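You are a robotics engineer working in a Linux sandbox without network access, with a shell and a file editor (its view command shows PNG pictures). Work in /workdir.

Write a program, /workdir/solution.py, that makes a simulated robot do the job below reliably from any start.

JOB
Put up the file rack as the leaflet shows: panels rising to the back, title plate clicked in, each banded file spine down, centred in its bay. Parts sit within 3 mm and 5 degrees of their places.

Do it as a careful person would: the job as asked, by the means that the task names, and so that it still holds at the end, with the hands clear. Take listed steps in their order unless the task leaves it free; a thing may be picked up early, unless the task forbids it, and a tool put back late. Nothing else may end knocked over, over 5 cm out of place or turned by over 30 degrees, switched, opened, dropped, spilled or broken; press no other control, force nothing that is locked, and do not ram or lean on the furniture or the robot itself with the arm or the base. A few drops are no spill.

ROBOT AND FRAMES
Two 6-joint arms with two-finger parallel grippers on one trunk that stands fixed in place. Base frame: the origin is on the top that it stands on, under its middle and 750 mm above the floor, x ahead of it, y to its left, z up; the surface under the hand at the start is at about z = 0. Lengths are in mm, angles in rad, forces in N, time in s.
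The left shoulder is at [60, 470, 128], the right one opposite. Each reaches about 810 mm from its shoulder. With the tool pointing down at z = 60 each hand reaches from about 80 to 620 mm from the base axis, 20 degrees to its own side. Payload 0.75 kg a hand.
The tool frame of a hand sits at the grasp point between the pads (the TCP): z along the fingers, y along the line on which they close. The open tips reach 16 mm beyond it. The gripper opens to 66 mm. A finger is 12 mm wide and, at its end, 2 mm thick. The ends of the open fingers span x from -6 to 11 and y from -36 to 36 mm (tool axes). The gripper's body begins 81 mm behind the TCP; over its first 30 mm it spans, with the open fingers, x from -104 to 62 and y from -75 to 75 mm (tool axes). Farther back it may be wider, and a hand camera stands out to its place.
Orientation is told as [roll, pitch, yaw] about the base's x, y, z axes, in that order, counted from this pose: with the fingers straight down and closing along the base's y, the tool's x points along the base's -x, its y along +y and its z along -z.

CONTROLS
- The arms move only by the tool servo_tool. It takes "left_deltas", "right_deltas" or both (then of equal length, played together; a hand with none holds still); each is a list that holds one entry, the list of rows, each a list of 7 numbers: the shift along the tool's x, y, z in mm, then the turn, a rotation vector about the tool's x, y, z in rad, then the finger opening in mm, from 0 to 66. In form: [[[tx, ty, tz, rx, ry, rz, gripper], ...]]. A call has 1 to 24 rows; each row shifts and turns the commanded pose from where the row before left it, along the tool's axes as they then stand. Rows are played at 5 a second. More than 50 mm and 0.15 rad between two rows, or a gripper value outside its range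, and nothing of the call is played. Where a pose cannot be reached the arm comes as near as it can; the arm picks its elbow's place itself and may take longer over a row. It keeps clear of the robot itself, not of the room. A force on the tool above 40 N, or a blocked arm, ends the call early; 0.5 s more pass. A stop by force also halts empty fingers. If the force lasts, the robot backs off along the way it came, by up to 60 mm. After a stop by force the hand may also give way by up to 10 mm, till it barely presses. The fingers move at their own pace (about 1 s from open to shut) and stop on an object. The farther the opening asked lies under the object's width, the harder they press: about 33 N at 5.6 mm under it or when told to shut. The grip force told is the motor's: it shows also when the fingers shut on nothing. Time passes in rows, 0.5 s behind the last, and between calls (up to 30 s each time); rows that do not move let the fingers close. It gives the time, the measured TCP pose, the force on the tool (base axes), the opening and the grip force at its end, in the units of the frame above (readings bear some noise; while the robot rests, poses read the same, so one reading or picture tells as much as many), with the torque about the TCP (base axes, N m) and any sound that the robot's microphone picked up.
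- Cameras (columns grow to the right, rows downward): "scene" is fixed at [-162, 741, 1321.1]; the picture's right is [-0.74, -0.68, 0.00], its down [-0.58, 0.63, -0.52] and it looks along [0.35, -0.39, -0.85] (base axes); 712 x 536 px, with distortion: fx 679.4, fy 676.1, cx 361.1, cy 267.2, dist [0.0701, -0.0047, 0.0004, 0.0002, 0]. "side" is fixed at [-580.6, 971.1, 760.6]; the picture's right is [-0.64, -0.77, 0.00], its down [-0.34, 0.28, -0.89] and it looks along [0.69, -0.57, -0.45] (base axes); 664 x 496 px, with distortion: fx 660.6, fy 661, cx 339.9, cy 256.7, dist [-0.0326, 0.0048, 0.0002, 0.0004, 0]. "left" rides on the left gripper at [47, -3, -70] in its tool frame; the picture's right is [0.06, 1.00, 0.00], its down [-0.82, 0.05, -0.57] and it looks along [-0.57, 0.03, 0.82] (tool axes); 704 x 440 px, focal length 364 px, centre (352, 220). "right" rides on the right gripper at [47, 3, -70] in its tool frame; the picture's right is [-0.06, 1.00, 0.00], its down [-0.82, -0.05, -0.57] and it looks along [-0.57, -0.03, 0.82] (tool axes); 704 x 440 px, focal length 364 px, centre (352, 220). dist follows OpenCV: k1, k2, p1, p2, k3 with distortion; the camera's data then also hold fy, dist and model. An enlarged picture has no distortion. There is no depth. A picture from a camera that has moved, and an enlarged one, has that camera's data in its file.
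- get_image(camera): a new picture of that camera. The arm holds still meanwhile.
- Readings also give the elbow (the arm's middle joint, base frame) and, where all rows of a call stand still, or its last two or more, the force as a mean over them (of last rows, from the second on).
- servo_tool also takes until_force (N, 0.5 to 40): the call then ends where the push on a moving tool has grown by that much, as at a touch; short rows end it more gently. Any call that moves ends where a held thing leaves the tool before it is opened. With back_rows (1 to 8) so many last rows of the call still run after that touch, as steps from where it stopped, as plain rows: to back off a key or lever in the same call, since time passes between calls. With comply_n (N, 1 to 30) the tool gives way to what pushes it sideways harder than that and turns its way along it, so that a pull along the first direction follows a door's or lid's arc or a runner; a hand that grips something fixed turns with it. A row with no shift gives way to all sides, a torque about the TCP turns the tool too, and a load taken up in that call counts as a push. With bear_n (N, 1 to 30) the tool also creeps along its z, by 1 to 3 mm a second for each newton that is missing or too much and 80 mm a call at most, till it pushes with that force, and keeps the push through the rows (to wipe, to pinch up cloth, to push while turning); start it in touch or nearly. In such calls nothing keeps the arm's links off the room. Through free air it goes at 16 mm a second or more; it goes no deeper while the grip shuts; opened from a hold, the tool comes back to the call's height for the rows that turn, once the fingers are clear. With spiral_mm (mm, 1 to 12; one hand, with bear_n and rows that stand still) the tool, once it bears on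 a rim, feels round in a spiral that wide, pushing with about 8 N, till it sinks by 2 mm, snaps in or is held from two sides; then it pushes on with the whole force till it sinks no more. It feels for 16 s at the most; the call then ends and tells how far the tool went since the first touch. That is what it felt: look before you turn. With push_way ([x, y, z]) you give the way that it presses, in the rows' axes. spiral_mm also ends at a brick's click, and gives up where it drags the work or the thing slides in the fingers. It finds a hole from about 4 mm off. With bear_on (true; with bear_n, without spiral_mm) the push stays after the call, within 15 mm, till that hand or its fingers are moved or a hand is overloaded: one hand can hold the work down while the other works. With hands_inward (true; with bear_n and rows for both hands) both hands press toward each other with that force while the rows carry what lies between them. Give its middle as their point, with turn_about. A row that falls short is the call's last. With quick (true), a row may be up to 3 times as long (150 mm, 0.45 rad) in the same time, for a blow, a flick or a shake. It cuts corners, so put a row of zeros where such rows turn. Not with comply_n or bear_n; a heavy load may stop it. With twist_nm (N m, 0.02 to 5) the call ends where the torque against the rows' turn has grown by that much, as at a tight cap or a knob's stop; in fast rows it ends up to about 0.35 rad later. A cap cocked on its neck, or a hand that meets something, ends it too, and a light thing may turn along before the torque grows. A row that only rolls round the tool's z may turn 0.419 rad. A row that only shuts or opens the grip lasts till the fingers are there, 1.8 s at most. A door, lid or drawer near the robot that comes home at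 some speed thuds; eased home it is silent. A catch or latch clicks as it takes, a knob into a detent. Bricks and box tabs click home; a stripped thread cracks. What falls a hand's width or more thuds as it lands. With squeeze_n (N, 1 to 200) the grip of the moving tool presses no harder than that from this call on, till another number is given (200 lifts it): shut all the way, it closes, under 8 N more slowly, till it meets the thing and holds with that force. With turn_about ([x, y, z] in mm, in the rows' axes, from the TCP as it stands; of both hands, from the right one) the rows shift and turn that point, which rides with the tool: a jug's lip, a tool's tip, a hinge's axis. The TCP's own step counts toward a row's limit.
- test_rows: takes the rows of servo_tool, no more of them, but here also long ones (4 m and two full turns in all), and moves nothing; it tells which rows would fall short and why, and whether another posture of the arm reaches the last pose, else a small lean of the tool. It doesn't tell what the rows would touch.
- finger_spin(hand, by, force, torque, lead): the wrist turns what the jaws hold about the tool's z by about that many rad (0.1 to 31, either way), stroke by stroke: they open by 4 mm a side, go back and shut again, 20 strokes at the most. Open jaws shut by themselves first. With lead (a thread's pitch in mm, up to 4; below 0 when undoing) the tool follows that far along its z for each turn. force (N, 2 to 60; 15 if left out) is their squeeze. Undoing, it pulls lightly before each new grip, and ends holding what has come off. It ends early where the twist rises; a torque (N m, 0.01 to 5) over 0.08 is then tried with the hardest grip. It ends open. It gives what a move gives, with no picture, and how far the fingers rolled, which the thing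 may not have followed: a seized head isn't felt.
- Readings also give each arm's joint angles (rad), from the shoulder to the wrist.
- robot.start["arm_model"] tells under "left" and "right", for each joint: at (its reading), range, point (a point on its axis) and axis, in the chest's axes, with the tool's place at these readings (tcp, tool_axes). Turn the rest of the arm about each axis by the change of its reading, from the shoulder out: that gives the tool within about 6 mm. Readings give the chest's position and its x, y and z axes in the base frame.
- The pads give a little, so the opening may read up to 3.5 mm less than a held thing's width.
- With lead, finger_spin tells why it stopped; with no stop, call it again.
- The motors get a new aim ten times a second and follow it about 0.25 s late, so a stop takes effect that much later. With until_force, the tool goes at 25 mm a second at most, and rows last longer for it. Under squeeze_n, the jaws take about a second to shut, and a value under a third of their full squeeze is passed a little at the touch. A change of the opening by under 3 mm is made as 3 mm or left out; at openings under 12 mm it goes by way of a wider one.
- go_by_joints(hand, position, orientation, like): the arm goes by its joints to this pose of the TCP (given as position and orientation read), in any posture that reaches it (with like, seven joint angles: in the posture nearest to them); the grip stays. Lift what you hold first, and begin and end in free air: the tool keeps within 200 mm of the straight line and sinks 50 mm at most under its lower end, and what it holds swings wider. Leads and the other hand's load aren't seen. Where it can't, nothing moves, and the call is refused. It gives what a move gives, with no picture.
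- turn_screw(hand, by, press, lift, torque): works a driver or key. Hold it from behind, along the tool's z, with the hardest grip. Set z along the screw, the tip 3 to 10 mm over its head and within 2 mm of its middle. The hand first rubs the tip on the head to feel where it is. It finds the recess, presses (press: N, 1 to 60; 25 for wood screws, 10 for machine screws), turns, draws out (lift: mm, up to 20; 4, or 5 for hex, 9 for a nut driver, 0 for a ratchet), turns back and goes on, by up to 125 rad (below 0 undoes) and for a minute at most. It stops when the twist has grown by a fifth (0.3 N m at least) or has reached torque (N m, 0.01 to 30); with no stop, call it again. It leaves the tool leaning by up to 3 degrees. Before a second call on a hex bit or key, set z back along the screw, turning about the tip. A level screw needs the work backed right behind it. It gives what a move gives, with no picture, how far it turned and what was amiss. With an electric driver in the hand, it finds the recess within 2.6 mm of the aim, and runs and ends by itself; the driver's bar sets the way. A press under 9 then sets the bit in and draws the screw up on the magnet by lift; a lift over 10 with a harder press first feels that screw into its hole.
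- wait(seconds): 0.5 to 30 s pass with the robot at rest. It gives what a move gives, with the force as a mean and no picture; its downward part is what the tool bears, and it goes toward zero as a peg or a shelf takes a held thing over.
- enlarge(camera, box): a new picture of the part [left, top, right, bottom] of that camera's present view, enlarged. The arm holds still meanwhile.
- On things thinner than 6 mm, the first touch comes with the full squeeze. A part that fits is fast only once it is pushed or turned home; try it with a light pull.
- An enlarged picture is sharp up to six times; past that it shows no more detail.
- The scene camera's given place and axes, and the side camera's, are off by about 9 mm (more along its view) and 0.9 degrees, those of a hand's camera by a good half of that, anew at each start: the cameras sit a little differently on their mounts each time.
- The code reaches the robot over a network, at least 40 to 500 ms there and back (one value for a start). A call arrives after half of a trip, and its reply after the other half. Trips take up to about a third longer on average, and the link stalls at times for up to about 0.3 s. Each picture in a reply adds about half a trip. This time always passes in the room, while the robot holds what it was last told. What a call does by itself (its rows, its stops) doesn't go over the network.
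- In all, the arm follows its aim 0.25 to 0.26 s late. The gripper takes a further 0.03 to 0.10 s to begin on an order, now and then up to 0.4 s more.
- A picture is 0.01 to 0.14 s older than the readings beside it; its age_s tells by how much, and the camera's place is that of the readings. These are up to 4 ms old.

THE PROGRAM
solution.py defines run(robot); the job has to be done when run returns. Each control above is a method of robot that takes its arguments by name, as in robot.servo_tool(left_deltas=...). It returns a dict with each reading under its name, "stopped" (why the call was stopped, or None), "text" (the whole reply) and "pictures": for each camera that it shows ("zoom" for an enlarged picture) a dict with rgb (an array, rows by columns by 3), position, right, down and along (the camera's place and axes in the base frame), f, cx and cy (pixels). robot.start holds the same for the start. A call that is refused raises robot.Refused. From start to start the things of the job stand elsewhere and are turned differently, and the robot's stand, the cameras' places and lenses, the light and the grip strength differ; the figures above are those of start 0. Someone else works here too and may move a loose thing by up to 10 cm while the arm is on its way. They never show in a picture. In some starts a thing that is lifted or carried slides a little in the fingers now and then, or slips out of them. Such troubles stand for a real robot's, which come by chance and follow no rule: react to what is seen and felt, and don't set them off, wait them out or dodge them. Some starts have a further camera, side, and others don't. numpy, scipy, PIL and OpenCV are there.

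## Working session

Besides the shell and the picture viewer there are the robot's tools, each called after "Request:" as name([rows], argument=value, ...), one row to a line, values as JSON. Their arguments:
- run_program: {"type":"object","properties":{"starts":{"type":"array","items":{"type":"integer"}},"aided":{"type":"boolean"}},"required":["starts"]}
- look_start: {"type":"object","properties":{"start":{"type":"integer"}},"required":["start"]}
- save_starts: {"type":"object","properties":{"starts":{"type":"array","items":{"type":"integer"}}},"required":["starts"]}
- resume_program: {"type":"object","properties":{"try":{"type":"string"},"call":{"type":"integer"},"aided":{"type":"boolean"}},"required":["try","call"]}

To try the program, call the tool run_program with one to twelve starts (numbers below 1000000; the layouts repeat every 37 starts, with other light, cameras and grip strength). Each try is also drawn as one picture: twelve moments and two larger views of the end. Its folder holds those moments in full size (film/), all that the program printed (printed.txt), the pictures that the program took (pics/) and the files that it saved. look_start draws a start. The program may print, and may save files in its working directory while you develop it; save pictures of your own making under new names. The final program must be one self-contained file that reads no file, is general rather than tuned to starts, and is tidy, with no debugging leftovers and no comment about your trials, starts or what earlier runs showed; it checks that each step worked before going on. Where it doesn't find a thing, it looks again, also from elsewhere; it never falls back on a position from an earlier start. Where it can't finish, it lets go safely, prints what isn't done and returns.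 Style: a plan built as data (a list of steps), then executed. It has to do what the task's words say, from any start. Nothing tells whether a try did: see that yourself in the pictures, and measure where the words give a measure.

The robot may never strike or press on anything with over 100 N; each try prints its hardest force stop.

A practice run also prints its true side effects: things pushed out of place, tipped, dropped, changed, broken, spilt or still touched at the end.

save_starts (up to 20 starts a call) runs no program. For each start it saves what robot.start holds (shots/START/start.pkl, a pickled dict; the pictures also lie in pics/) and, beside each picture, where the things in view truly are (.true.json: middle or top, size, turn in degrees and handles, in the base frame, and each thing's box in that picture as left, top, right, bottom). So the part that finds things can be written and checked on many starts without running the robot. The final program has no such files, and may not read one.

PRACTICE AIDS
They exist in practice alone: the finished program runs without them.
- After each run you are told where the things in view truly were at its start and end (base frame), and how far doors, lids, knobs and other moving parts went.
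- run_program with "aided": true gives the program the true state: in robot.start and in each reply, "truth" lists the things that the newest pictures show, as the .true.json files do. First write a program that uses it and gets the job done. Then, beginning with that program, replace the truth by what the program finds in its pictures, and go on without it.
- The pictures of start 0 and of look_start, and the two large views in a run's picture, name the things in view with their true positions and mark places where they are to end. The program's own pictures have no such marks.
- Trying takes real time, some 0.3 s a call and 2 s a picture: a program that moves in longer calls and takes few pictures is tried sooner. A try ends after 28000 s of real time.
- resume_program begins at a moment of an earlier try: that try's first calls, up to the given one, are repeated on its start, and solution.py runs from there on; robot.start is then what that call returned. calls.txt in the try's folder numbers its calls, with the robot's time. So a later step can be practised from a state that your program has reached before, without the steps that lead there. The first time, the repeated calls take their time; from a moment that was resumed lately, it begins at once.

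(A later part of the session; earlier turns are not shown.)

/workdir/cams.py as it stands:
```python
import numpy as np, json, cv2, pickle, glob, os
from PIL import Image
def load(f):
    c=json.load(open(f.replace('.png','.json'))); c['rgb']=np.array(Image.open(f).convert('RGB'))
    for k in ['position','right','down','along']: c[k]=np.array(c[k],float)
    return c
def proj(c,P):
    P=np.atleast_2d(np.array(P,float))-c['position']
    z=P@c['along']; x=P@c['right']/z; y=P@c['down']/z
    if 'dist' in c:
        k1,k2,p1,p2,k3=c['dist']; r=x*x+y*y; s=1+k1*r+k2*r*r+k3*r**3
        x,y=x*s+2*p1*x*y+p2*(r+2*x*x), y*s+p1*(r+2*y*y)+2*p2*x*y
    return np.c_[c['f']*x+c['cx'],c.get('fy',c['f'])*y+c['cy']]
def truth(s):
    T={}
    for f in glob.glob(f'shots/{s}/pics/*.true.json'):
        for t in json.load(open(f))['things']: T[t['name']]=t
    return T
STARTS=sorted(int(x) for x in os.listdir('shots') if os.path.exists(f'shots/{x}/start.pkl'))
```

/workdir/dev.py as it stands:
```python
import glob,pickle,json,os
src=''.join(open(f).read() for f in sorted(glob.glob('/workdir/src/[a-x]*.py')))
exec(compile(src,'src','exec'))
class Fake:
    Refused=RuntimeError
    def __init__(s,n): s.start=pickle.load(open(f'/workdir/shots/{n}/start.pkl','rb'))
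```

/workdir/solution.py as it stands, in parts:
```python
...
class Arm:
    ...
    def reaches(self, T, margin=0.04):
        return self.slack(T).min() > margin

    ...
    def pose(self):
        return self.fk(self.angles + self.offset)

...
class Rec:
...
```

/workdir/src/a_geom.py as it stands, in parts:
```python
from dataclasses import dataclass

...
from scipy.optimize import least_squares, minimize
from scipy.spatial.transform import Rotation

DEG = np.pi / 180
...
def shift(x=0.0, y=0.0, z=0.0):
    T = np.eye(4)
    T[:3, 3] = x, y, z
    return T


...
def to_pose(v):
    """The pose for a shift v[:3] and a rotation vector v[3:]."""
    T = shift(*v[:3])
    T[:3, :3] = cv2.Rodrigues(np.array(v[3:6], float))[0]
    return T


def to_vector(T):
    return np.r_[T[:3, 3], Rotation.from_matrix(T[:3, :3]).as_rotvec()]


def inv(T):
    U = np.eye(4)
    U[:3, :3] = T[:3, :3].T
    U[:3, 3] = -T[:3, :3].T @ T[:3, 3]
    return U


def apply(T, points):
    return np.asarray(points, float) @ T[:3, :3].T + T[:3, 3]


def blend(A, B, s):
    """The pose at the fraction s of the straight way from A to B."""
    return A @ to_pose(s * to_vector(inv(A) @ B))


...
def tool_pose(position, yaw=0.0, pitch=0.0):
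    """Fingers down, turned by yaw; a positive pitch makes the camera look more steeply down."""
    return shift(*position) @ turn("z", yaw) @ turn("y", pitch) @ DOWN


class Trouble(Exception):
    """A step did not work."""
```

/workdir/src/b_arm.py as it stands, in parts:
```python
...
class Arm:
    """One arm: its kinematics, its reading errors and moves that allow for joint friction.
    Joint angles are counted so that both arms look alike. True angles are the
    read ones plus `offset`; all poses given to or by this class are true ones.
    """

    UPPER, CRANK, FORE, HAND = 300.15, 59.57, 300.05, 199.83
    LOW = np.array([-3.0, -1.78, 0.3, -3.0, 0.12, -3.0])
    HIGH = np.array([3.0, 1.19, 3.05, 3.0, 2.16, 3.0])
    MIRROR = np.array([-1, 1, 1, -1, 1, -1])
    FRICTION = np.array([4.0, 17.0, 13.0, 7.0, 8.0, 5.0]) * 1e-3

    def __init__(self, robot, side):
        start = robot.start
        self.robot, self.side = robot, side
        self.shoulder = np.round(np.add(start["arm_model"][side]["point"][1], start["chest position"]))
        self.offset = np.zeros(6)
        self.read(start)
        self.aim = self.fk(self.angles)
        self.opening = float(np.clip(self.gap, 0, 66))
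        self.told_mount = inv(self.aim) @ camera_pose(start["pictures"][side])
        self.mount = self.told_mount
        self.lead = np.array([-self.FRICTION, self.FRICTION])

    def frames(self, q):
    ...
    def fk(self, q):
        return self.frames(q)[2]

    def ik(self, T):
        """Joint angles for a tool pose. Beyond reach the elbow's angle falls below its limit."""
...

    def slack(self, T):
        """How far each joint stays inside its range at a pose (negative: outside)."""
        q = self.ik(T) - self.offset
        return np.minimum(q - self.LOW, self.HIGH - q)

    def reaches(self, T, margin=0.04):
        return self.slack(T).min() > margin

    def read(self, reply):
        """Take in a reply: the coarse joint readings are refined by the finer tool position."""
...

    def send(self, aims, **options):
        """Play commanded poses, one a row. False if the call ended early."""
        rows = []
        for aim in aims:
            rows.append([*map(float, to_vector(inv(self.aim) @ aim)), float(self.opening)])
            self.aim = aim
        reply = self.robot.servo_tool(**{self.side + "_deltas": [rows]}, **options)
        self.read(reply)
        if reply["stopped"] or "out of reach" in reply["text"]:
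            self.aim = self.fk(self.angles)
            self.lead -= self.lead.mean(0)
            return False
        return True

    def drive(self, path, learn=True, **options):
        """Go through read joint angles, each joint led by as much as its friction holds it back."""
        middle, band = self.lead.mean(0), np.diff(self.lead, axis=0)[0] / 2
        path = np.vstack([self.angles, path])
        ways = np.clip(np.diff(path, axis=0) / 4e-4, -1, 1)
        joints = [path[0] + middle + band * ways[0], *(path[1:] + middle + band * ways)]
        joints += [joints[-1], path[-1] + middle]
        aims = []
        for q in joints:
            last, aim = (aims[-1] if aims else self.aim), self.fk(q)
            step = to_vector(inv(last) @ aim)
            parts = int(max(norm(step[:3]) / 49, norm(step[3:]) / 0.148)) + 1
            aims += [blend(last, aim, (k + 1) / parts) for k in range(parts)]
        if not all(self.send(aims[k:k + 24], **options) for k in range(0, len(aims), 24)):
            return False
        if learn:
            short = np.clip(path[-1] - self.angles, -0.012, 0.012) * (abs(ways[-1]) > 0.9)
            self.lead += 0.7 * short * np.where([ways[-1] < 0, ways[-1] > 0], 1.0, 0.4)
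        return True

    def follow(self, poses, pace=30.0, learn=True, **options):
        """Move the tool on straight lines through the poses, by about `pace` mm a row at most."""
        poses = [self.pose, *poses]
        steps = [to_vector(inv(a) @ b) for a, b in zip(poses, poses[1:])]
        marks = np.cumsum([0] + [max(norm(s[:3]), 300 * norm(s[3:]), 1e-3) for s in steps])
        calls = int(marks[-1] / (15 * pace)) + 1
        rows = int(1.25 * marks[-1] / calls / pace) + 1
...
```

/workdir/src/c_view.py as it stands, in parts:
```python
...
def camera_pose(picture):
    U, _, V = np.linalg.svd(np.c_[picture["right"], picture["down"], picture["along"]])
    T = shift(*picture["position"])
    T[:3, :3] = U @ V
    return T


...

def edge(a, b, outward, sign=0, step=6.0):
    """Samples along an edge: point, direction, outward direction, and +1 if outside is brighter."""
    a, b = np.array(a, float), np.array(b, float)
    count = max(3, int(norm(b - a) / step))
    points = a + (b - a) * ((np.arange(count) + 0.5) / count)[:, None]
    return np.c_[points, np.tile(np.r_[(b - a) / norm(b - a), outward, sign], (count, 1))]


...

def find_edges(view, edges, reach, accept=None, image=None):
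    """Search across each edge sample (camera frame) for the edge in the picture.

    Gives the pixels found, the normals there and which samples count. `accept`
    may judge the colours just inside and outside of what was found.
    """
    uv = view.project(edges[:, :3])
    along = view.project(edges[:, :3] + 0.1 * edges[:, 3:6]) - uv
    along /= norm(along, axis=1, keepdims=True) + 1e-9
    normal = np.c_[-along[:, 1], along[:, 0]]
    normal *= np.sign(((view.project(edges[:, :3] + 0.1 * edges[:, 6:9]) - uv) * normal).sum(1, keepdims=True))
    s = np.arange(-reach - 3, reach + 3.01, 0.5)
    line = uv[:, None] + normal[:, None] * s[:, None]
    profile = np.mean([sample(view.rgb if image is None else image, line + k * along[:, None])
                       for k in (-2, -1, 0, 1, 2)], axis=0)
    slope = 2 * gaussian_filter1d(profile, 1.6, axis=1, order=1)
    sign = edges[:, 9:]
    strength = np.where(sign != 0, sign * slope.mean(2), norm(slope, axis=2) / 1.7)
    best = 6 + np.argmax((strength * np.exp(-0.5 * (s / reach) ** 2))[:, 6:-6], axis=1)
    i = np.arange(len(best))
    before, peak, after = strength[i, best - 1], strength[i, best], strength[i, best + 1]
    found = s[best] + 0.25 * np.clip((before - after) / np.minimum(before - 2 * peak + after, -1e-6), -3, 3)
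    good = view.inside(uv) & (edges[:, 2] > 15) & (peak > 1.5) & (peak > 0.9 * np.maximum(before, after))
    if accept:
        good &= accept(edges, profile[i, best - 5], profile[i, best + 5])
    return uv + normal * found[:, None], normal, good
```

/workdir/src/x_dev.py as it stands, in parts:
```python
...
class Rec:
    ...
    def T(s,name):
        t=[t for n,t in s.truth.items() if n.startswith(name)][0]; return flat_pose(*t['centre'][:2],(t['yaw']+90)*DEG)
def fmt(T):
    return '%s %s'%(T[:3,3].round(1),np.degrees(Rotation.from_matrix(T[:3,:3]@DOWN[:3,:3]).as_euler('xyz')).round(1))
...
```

View /workdir/m.png

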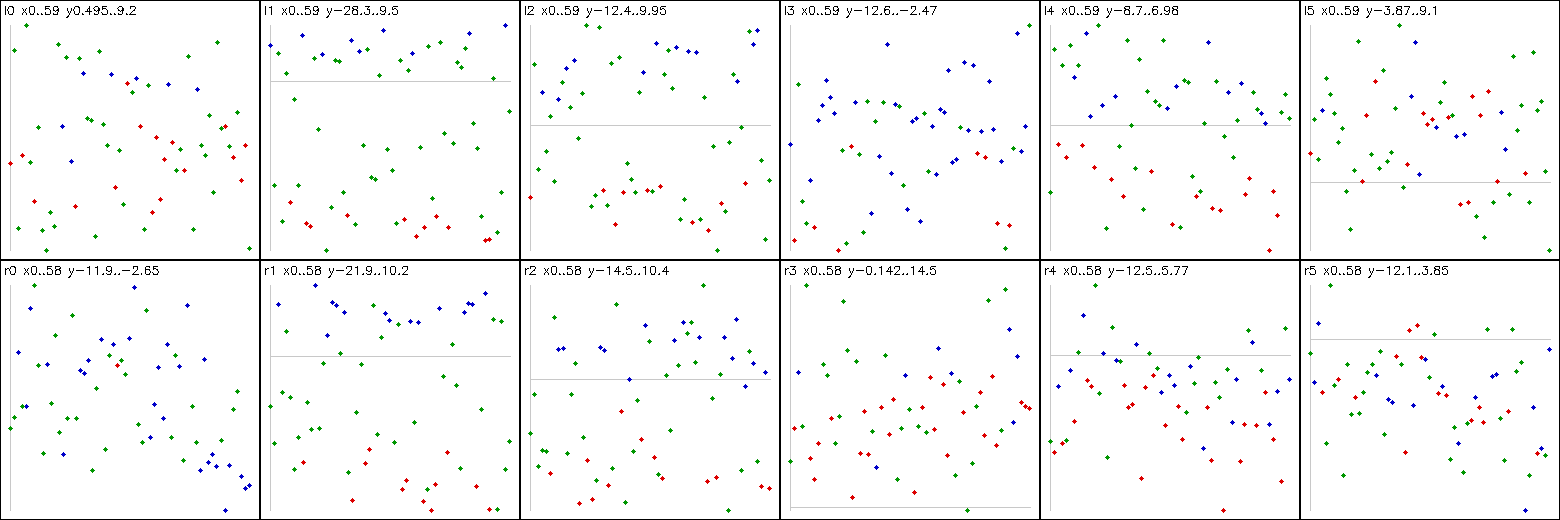

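```bash
cd /workdir; cat mont.py; ls runs/004_start0/pics/*.png runs/005_start2/pics/*.png runs/006_start18/pics/*.png | xargs -n1 basename | tr '\n' ' '; python3 - <<'E'
import glob,json
from PIL import Image
for f in glob.glob('runs/*/pics/*zoom*.png')[:4]: print(f,Image.open(f).size,json.load(open(f[:-3]+'json')))
E
python3 mont.py m.png 3 600 $(ls runs/004_start0/pics/*.png | grep -v 000_ | head -12)
```

```text
import sys
from PIL import Image, ImageDraw
def mont(files,out,cols=3,w=660,labels=None):
    ims=[Image.open(f).convert('RGB') for f in files]
    ims=[i.resize((w,int(i.height*w/i.width)),Image.LANCZOS) for i in ims]
    h=max(i.height for i in ims); rows=(len(ims)+cols-1)//cols
    M=Image.new('RGB',(w*cols,h*rows))
    for k,i in enumerate(ims):
        ImageDraw.Draw(i).text((3,3),labels[k] if labels else files[k][-32:],fill=(255,255,0))
        M.paste(i,((k%cols)*w,(k//cols)*h))
    M.save(out)
if __name__=='__main__':
    mont(sys.argv[4:],sys.argv[1],int(sys.argv[2]),int(sys.argv[3]))
000_left.png 000_right.png 000_scene.png 000_side.png 001_zoom.png 002_zoom.png 004_left.png 005_zoom.png 007_left.png 010_left.png 012_left.png 014_left.png 017_left.png 000_left.png 000_right.png 000_scene.png 000_side.png 002_left.png 003_zoom.png 004_zoom.png 005_zoom.png 007_left.png 008_zoom.png 011_left.png 012_zoom.png 015_left.png 018_left.png 020_left.png 021_zoom.png 023_left.png 024_zoom.png 026_left.png 029_left.png 031_left.png 034_left.png 036_left.png 038_left.png 040_left.png 043_left.png 045_left.png 047_left.png 050_left.png 052_left.png 054_left.png 057_left.png 059_left.png 061_left.png 064_left.png 066_left.png 067_zoom.png 068_zoom.png 069_zoom.png 070_zoom.png 073_left.png 074_zoom.png 075_zoom.png 077_left.png 078_zoom.png 079_zoom.png 080_zoom.png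 081_zoom.png 000_left.png 000_right.png 000_scene.png 000_side.png 002_left.png 004_right.png 007_right.png 009_right.png 011_left.png 015_right.png 021_right.png 025_left.png 028_right.png 035_right.png 039_right.png 045_right.png 049_left.png 052_right.png 059_right.png 063_right.png 069_right.png 073_left.png 076_right.png 083_right.png 087_right.png 093_right.png 097_left.png 100_right.png 107_right.png 111_right.png 117_right.png 120_left.png 124_right.png 131_right.png 145_scene.png runs/004_start0/pics/005_zoom.png (704, 440) {'position': [227.1, 475.7, 374.0], 'right': [-0.0582, 0.998, -0.0252], 'down': [0.504, 0.0513, 0.8621], 'along': [0.8617, 0.0375, -0.506], 'f': 533.7, 'cx': 354.9, 'cy': 176.0, 'age_s': 0.026}
runs/004_start0/pics/001_zoom.png (664, 498) {'position': [-580.6, 971.1, 760.6], 'right': [-0.6353, -0.7723, 0.0], 'down': [-0.3446, 0.2835, -0.8949], 'along': [0.6912, -0.5685, -0.4462], 'f': 1633.2, 'cx': 767.2, 'cy': 215.9, 'age_s': 0.092}
runs/004_start0/pics/002_zoom.png (712, 539) {'position': [-162.0, 741.0, 1321.1], 'right': [-0.7359, -0.6771, 0.0], 'down': [-0.5767, 0.6268, -0.524], 'along': [0.3548, -0.3856, -0.8517], 'f': 1491.4, 'cx': 759.4, 'cy': 225.0, 'age_s': 0.08}
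runs/005_start2/pics/075_zoom.png (664, 498) {'position': [-523.5, 1039.8, 726.9], 'right': [-0.6833, -0.7301, 0.0], 'down': [-0.3118, 0.2918, -0.9042], 'along': [0.6602, -0.6179, -0.4271], 'f': 1885.1, 'cx': 288.7, 'cy': 431.2, 'age_s': 0.111}
```

View /workdir/m.png

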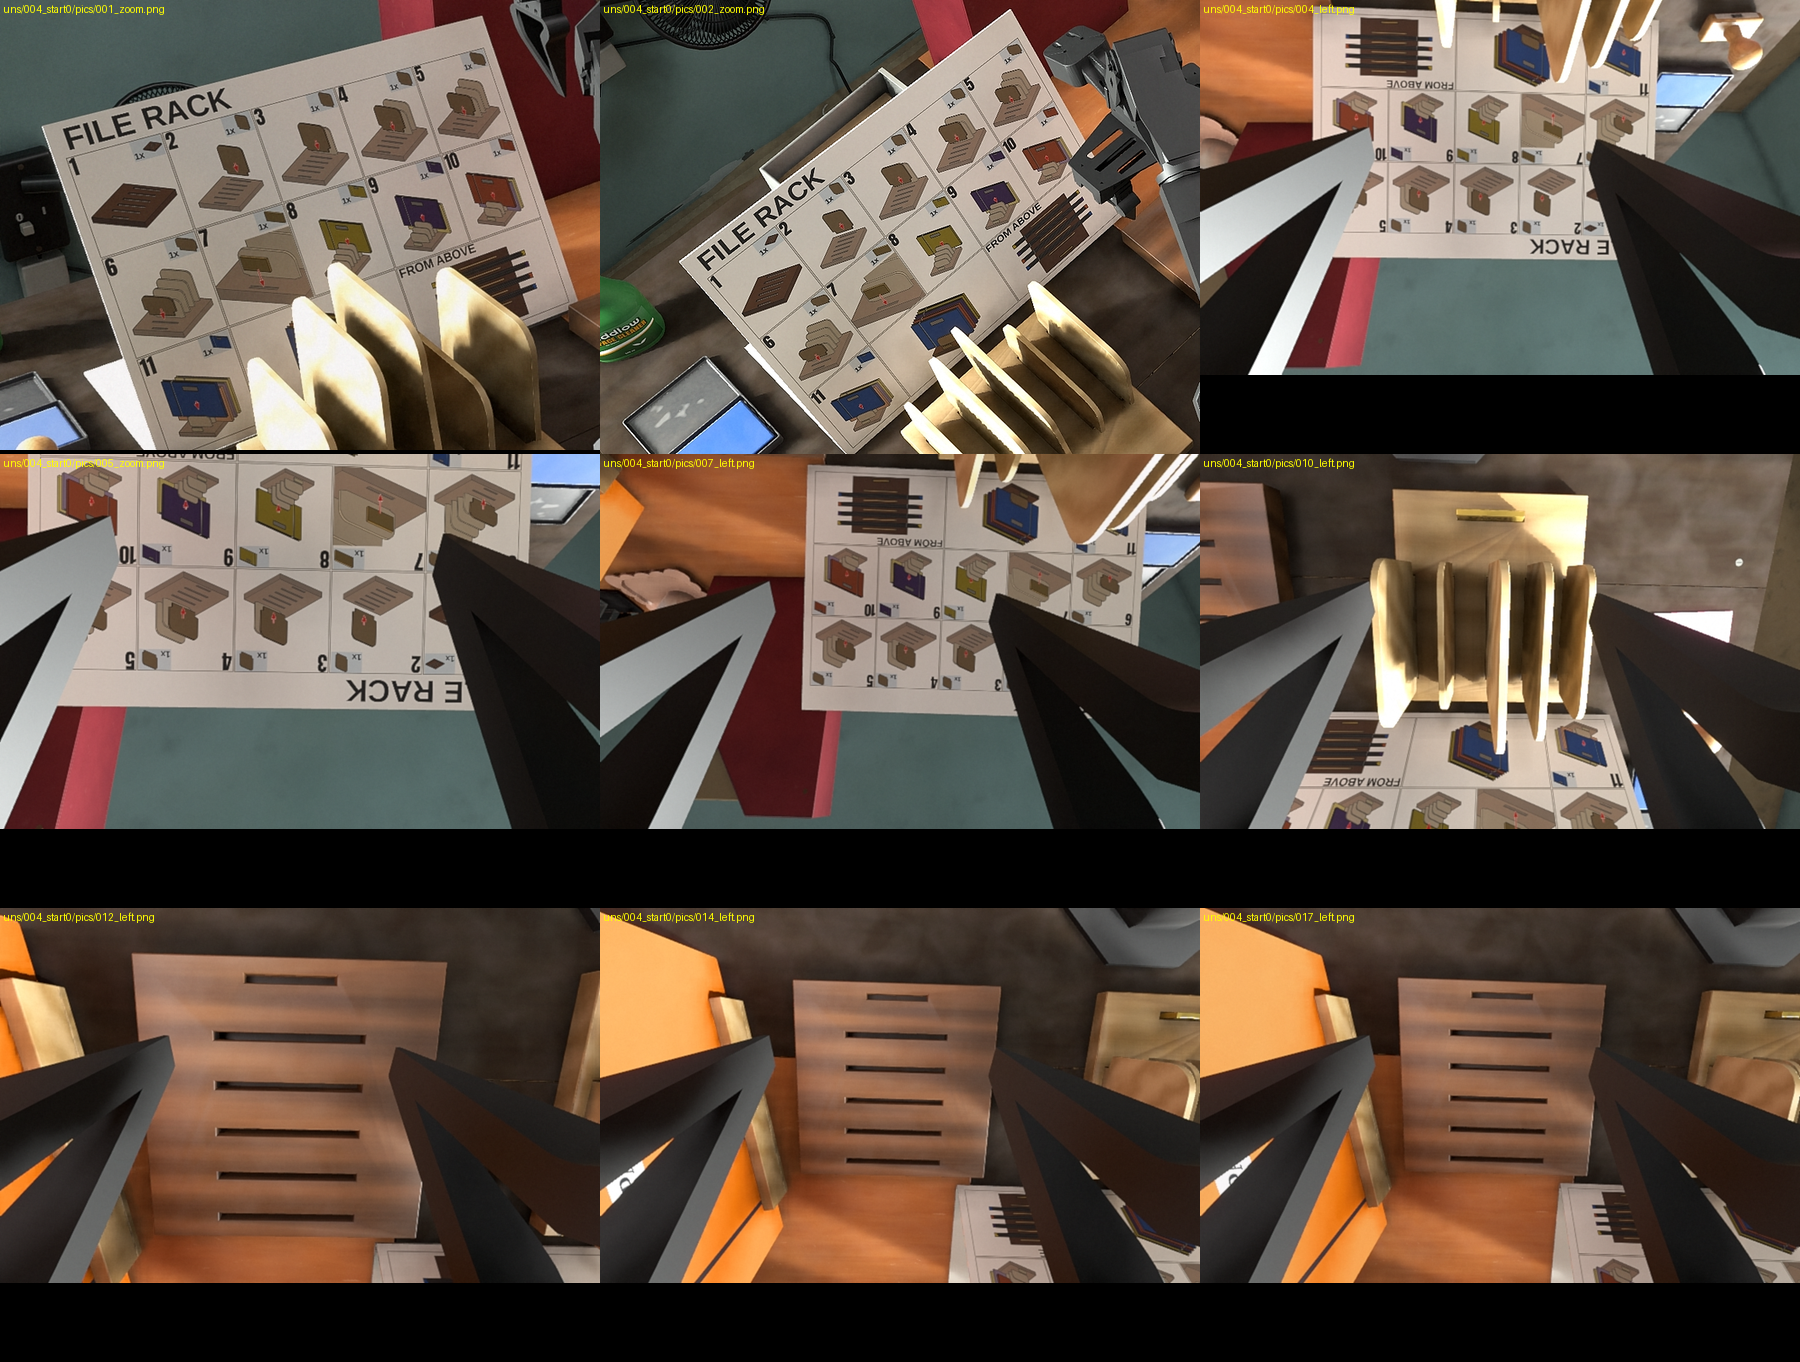

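```bash
cd /workdir; python3 - <<'E'
from dev import *
import cams
c=cams.load('shots/0/pics/000_scene.png'); T=camera_pose(c)
def ray(u,v): d=T[:3,:3]@np.array([(u-c['cx'])/c['f'],(v-c['cy'])/c['f'],1]); return d
for u,v,z in ((538,325,0),(545,300,60),(712,215,300),(712,215,500),(400,480,0),(620,190,0)):
    d=ray(u,v); print(u,v,z,T[:3,3]+d*(z-T[2,3])/d[2])
E
python3 mont.py m.png 3 600 shots/{11,14,17,26,36,43}/pics/000_scene.png
```

```text
538 325 0 [ 6.22 -8.62  0.  ]
545 300 60 [ 21.72 -33.5   60.  ]
712 215 300 [-138.06 -244.87  300.  ]
712 215 500 [-142.75  -51.77  500.  ]
400 480 0 [  9.71 444.42   0.  ]
620 190 0 [  71.31 -451.13   -0.  ]
```

View /workdir/m.png

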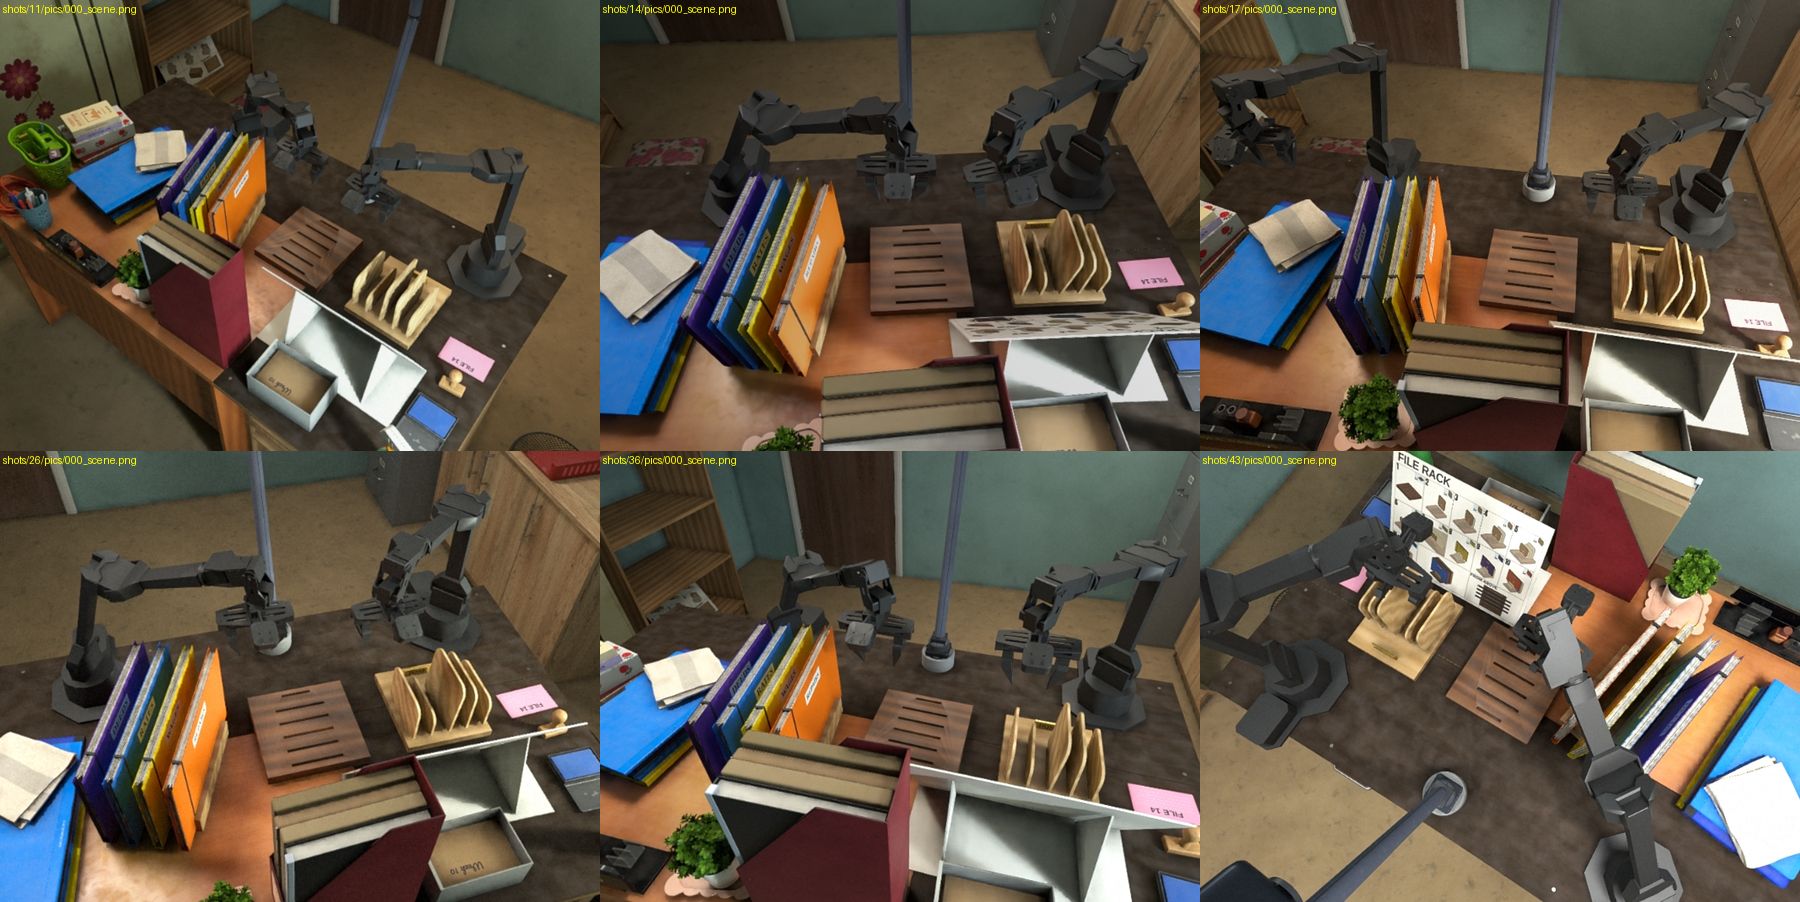

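```bash
cd /workdir; python3 - <<'E'
s=open('src/b_arm.py').read()
s=s.replace("np.array([4.0, 17.0, 13.0, 7.0, 8.0, 5.0]) * 1e-3","np.array([2.5, 14.0, 10.0, 3.0, 4.5, 3.0]) * 1e-3")
s=s.replace("        self.lead = np.array([-self.FRICTION, self.FRICTION])\n","        self.sag, self.drag = np.array([0, -0.006, 0, 0, 0, 0.0]), self.FRICTION.copy()\n")
s=s[:s.index("    def send(self")]+'''    def send(self, aims, **options):
        """Play commanded poses, one a row. False if the call ended early."""
        rows = []
        for aim in aims:
            rows.append([*map(float, to_vector(inv(self.aim) @ aim)), float(self.opening)])
            self.aim = aim
        reply = self.robot.servo_tool(**{self.side + "_deltas": [rows]}, **options)
        self.read(reply)
        if reply["stopped"] or "out of reach" in reply["text"]:
            self.aim = self.fk(self.angles)
            self.sag = np.zeros(6)
            return False
        return True

    def drive(self, path, learn=True, **options):
        """Go through read joint angles, each joint led by as much as its friction holds it back."""
        path = np.vstack([self.angles, path])
        ways = np.clip(np.diff(path, axis=0) / 6e-4, -1, 1)
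        joints = [path[0] + self.sag + self.drag * ways[0], *(path[1:] + self.sag + self.drag * ways)]
        joints += [joints[-1], path[-1] + self.sag]
        aims = []
        for q in joints:
            last, aim = (aims[-1] if aims else self.aim), self.fk(q)
            step = to_vector(inv(last) @ aim)
            parts = int(max(norm(step[:3]) / 49, norm(step[3:]) / 0.148)) + 1
            aims += [blend(last, aim, (k + 1) / parts) for k in range(parts)]
        if not all(self.send(aims[k:k + 24], **options) for k in range(0, len(aims), 24)):
            raise Trouble(f"the {self.side} arm was stopped: {self.reply['stopped'] or 'no way there'}")
        if learn:
            short = np.clip(path[-1] - self.angles, -0.02, 0.02)
            self.sag += 0.65 * short
            self.drag = np.clip(self.drag + 0.25 * short * ways[-1], 0.6 * self.FRICTION, 1.8 * self.FRICTION)

    def route(self, poses, straight=True, start=None):
        """Closely spaced true joint angles through the poses: on straight lines, or joint by joint."""
        A = self.pose if start is None else start
        path = [self.ik(A)]
        for B in poses:
            step = to_vector(inv(A) @ B)
            count = int(max(norm(step[:3]), 300 * norm(step[3:])) / 15) + 1
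            if straight:
                path += [self.ik(A @ to_pose(step * s)) for s in np.linspace(0, 1, count + 1)[1:]]
            else:
                path += list(np.linspace(path[-1], self.ik(B), count + 1)[1:])
            A = B
        return np.array(path)

    def follow(self, path, pace=40.0, learn=True, **options):
        """Move along a route by about `pace` mm a row at most, easing in and out of each call."""
        if self.slack(path[1:]).min() < -0.03:
            raise Trouble(f"the {self.side} arm cannot reach {np.round(self.fk(path[-1])[:3, 3])}")
        poses = [self.fk(q) for q in path]
        steps = [to_vector(inv(a) @ b) for a, b in zip(poses, poses[1:])]
        marks = np.cumsum([0] + [max(norm(s[:3]), 330 * norm(s[3:]), 1e-3) for s in steps])
        calls = int(marks[-1] / (15 * pace)) + 1
        for call in range(calls):
            for rows in range(1, 21):
                eased = np.cumsum(np.minimum(np.minimum(np.arange(1, rows + 1), np.arange(rows, 0, -1)), 4))
                if eased[-1] * pace / 4 >= marks[-1] / calls:
                    break
            where = (call + eased / eased[-1]) / calls * marks[-1]
            self.drive(np.array([np.interp(where, marks, joint) for joint in path.T]).T - self.offset,
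                       learn, **options)

    def miss(self, T):
        """How far the tool is from a pose, in mm; a degree counts as 2 mm."""
        step = to_vector(inv(self.pose) @ T)
        return max(norm(step[:3]), 2 * norm(step[3:]) / DEG)

    def go(self, *poses, pace=40.0, within=None, straight=True):
        """Go through the poses, then close in on the last one until it is met within so many mm."""
        self.follow(self.route(poses, straight), pace)
        for _ in range(4):
            if within is None or self.miss(poses[-1]) < within:
                break
            self.follow(self.route(poses[-1:]), pace)

    def grip(self, opening, **options):
        self.opening = opening
        self.send([self.aim] * 2, **options)

    def gaze(self, eye, target, yaw):
        """The tool pose at which the camera, from `eye`, sees the target between the fingers."""
        way = np.subtract(target, eye) / norm(np.subtract(target, eye))
        across = [-np.sin(yaw), np.cos(yaw), 0]
        T = np.eye(4)
        T[:3, :3] = Rotation.align_vectors([way, across], [self.SIGHT, [0, 1, 0]], [np.inf, 1])[0].as_matrix()
        T[:3, 3] = eye - T[:3, :3] @ self.mount[:3, 3]
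        return T
'''
s=s.replace('''    def slack(self, T):
        """How far each joint stays inside its range at a pose (negative: outside)."""
        q = self.ik(T) - self.offset
        return np.minimum(q - self.LOW, self.HIGH - q)
''','''    def slack(self, q):
        """How far true joint angles stay inside their ranges (negative: outside)."""
        return np.minimum(q - self.offset - self.LOW, self.HIGH - q + self.offset)
''').replace("self.slack(T).min() > margin","self.slack(self.ik(T)).min() > margin")
s=s.replace("    FRICTION =","    SIGHT = np.array([-np.sin(24 * DEG), 0, np.cos(24 * DEG)])\n    FRICTION =")
open('src/b_arm.py','w').write(s)
E
cat > t.py <<'E'
from dev import *
L,R=Arm(Fake(2),'left'),Arm(Fake(2),'right')
def show(a,eye,t,yaw):
    T=a.gaze(eye,t,yaw*DEG); print(a.side,eye,yaw,fmt(T),np.degrees(a.ik(T)).round(0),a.slack(a.ik(T)).min().round(2))
for yb in (10,220):
    for d,yaw in (((-110,70,390),-20),((-130,-30,380),35),((-10,170,380),-90),((-60,90,390),70),((-190,60,380),-50),((-50,30,300),0)):
        show(L,np.add((320,yb,0),d),(320,yb,28),yaw)
    for d,yaw in (((-130,-150,390),40),((-20,-170,390),100),((-190,-120,380),-10),((-100,-210,390),70),((-60,-130,390),10)):
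        show(R,np.add((320,yb,0),d),(320,yb,28),yaw)
for y in (280,380,480,580): show(L,(190,y,390),(320,y,100),0)
for y in (-60,-160,-260,-360): show(R,(110,y,440),(330,y,220),0)
E
python3 t.py
```

```text
left [210  80 390] -20 [246.9  62.7 315.7] [ -4.    4.6 -21.7] [-63.  27.  34.  -7. 120. -44.] 0.07
left [190 -20 380] 35 [228.1  -3.9 306.1] [-7.2  4.4 31.9] [ -69.   39.   15.   -3.  118. -103.] -0.04
left [310 180 380] -90 [314.6 131.4 310.8] [  1.3  -1.8 -89.4] [-53.  15.  54.   0. 109.  36.] 0.26
left [260 100 390] 70 [275.6  93.4 307. ] [-15.8  33.3  63.6] [ -50.   -4.   87.  -24.   69. -116.] 0.96
left [130  70 380] -50 [178.8  49.9 313.7] [ 13.8  -2.3 -43.8] [-80.  27.  35.  15. 124. -29.] 0.0
left [270  40 300] 0 [298.5  33.4 220.5] [-6.3 13.4 -2.6] [-56.  33.  45. -15. 105. -57.] 0.32
right [ 190 -140  390] 40 [ 227.2 -103.5  324.5] [ 3.8 -4.5 41.8] [ 65.   8.  61.   2. 105.  23.] 0.32
right [ 300 -160  390] 100 [ 304.  -111.7  321.7] [-6.4 -0.5 97.1] [ 58.  17.  49.  -5. 109. -41.] 0.25
right [ 130 -110  380] -10 [180.4 -90.7 316. ] [19.1 -2.7 -1.5] [71. -3. 79.  3. 85. 72.] 0.67
right [ 220 -200  390] 70 [ 245.4 -149.1  328.6] [-2.5 -8.6 68.8] [ 61.  -1.  72.  -1. 100.  -8.] 0.42
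right [ 260 -120  390] 10 [287.2 -92.  315.9] [17.4 10.2 17.2] [ 50.  19.  50.  21. 109.  42.] 0.26
left [210 290 390] -20 [246.9 272.7 315.7] [ -4.    4.6 -21.7] [-43. -13.  87.  -6. 108. -23.] 0.27
left [190 190 380] 35 [228.1 206.1 306.1] [-7.2  4.4 31.9] [-54. -12.  88.  -5.  96. -87.] 0.48
left [310 390 380] -90 [314.6 341.4 310.8] [  1.3  -1.8 -89.4] [-26. -13.  89.  -1. 103.  63.] 0.37
left [260 310 390] 70 [275.6 303.4 307. ] [-15.8  33.3  63.6] [-13. -26. 108. -35.  89. -83.] 0.61
left [130 280 380] -50 [178.8 259.9 313.7] [ 13.8  -2.3 -43.8] [-71. -18.  94.  14. 109. -24.] 0.26
left [270 250 300] 0 [298.5 243.4 220.5] [-6.3 13.4 -2.6] [-36.  -1.  94. -13.  95. -34.] 0.51
right [190  70 390] 40 [227.2 106.5 324.5] [ 3.8 -4.5 41.8] [ 74.  44. -28.   1. 118.  32.] -0.79
right [300  50 390] 100 [304.   98.3 321.7] [-6.4 -0.5 97.1] [ 69.  46. -37.  -6. 119. -32.] -0.94
right [130 100 380] -10 [180.4 119.3 316. ] [19.1 -2.7 -1.5] [ 78.  44.  -8.   1. 106.  80.] -0.44
right [220  10 390] 70 [245.4  60.9 328.6] [-2.5 -8.6 68.8] [ 72.  42. -12.  -3. 118.   1.] -0.51
right [260  90 390] 10 [287.2 118.  315.9] [17.4 10.2 17.2] [ 63.  47. -33.  21. 114.  57.] -0.88
left (190, 280, 390) 0 [236.6 282.5 319.3] [ 0.  -0.1  0. ] [-47. -17.  90.   0. 107. -47.] 0.3
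left (190, 380, 390) 0 [236.6 382.5 319.3] [ 0.  -0.1  0. ] [-26. -28.  99.   0. 109. -26.] 0.26
left (190, 480, 390) 0 [236.6 482.5 319.3] [ 0.  -0.1  0. ] [  4. -31. 101.  -0. 110.   4.] 0.24
left (190, 580, 390) 0 [236.6 582.5 319.3] [ 0.  -0.1  0. ] [ 33. -26.  97.  -0. 108.  33.] 0.27
right (110, -60, 440) 0 [178.5 -62.2 392. ] [  0. -21.   0.] [ 83.  31.  10. -28. 131.  63.] -0.13
right (110, -160, 440) 0 [ 178.5 -162.2  392. ] [  0. -21.   0.] [ 81.  -2.  62. -23. 115.  71.] 0.16
right (110, -260, 440) 0 [ 178.5 -262.2  392. ] [  0. -21.   0.] [ 77. -20.  81. -22. 113.  67.] 0.19
right (110, -360, 440) 0 [ 178.5 -362.2  392. ] [  0. -21.   0.] [ 66. -36.  91. -21. 115.  56.] 0.16
```

```bash
cd /workdir; sed -i 's/^from scipy.spatial.transform import Rotation/from scipy.spatial import ConvexHull\nfrom scipy.spatial.distance import cdist\nfrom scipy.spatial.transform import Rotation/; s/^from dataclasses import dataclass/from functools import lru_cache\nfrom itertools import product/' src/a_geom.py
cat > src/a_solid.py <<'E'


# ---------------------------------------------------------------- shapes

class Solid:
    """A convex body that may be in the way of a hand or of a line of sight."""

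    def __init__(self, corners):
        corners = np.array(corners, float)
        hull = ConvexHull(corners)
        self.planes = np.unique(hull.equations.round(5), axis=0)
        pairs = {tuple(sorted(pair)) for a, b, c in hull.simplices for pair in ((a, b), (b, c), (a, c))}
        lines = [np.linspace(corners[a], corners[b], int(norm(corners[a] - corners[b]) / 20) + 2)
                 for a, b in pairs]
        self.points = np.unique(np.vstack(lines).round(3), axis=0)

    def heights(self, points):
        return points @ self.planes[:, :3].T + self.planes[:, 3]

    def distance(self, points):
        return self.heights(points).max(-1)

    def hides(self, points, eye, grow=-0.3):
        a, b = self.heights(points) - grow, self.heights(eye) - grow
        cut = a / np.where(abs(a - b) > 1e-9, a - b, 1e-9)
        enter = np.where(a > 0, np.where(b > 0, 2, cut), 0).max(-1)
        leave = np.where(b > 0, np.where(a > 0, -1, cut), 1).min(-1)
        return enter < leave


def corners(xs, ys, zs):
    return list(product(xs, ys, zs))


def box(xs, ys, zs):
    return Solid(corners(xs, ys, zs))


@lru_cache(maxsize=None)
def fingers(gap):
    return [Solid(corners((-7, 11), (s * gap / 2, s * (gap / 2 + 3)), (16,))
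                  + corners((-30, 26), (s * gap / 2, s * (gap / 2 + 26)), (-70,))) for s in (-1, 1)]


HAND_BODY = [box((-104, 62), (-38, 38), (-125, -81)), box((-35, 62), (-75, 75), (-125, -81)),
             box((-35, 45), (-38, 38), (-225, -125))]


def edge(a, b, outward, sign=0, step=6.0):
    """Samples along an edge: point, direction, outward direction, and +1 if outside is brighter."""
    a, b = np.array(a, float), np.array(b, float)
    count = max(1, round(norm(b - a) / step))
    points = a + (b - a) * ((np.arange(count) + 0.5) / count)[:, None]
    return np.c_[points, np.tile(np.r_[(b - a) / norm(b - a), outward, sign], (count, 1))]


def rectangle(x, z, half_x, half_y, sign=0, step=6.0):
    """The edges of a level rectangle."""
    return np.vstack(
        [edge((x + s * half_x, 1 - half_y, z), (x + s * half_x, half_y - 1, z), (s, 0, 0), sign, step)
         for s in (-1, 1)]
        + [edge((x + 2 - half_x, s * half_y, z), (x + half_x - 2, s * half_y, z), (0, s, 0), sign, min(step, half_x / 3))
           for s in (-1, 1)])


def moved(T, edges):
    return np.c_[apply(T, edges[:, :3]), edges[:, 3:6] @ T[:3, :3].T, edges[:, 6:9] @ T[:3, :3].T, edges[:, 9]]
E
python3 - <<'E'
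s=open('/workdir/src/c_view.py').read()
s=s[:s.index("def edge(a")]+s[s.index("def find_edges"):]
open('/workdir/src/c_view.py','w').write(s)
E
cat > e3.py <<'E'
def vantage(a,eye,t,yaw):
    sg=1 if a.side=='left' else -1
    for s in np.arange(0,1.01,.05):
        for dy in (0,20,-20):
            T=a.gaze(np.add(eye,s*np.subtract((170,sg*330,400),eye)),t,(yaw+dy)*DEG)
            if a.reaches(T,.08): return T
def run(robot):
    rb=Rec(robot); B=rb.T('slotted'); y=B[1,3]; V=[]
    L,R=Arm(rb,'left'),Arm(rb,'right')
    def shot(a,tag):
        V.append((tag,a.side,a.gap,rb.get_image(camera=a.side)['pictures'][a.side]))
    def see(a,tag,eye,t,yaw):
        T=vantage(a,eye,t,yaw); a.go(T,straight=False); shot(a,tag); E.append(a.miss(T))
    E=[]
    try:
        for a in (L,R):
            p=a.pose[:3,3]
            if p[2]<300: a.go(a.pose@shift(z=p[2]-310))
        R.go(tool_pose((260,-400,360),0,-10*DEG),straight=False)
        for yy in (580,480,380,280): see(L,'panels',(190,yy,390),(320,yy,100),0)
        for yy in (200,60): see(L,'find',(210,yy+40,390),(320,yy,28),0)
        for d,yaw in (((-130,-30,380),35),((-60,90,390),70),((-190,60,380),-50),((-10,170,380),-90)): see(L,'base',np.add((320,y,0),d),(320,y,28),yaw)
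        L.go(tool_pose((260,400,330),0,0),straight=False)
        for yy in (-380,-280,-180,-80): see(R,'files',(110,yy,440),(330,yy+10,220),0)
        for d,yaw in (((-190,-120,380),-10),((-130,-150,390),40),((-20,-170,390),100),((-220,-60,380),60),((-60,-130,390),20)): see(R,'base',np.add((320,y,0),d),(320,y,28),yaw)
    except Trouble as t: print(t)
    print(np.round(E,1)); print(L.sag*1e3,L.drag*1e3,R.sag*1e3,R.drag*1e3)
    pickle.dump((robot.start,V,rb.truth),open('views.pkl','wb'))
E
cat src/[a-x]*.py e3.py > solution.py
```

```text
(no output)
```

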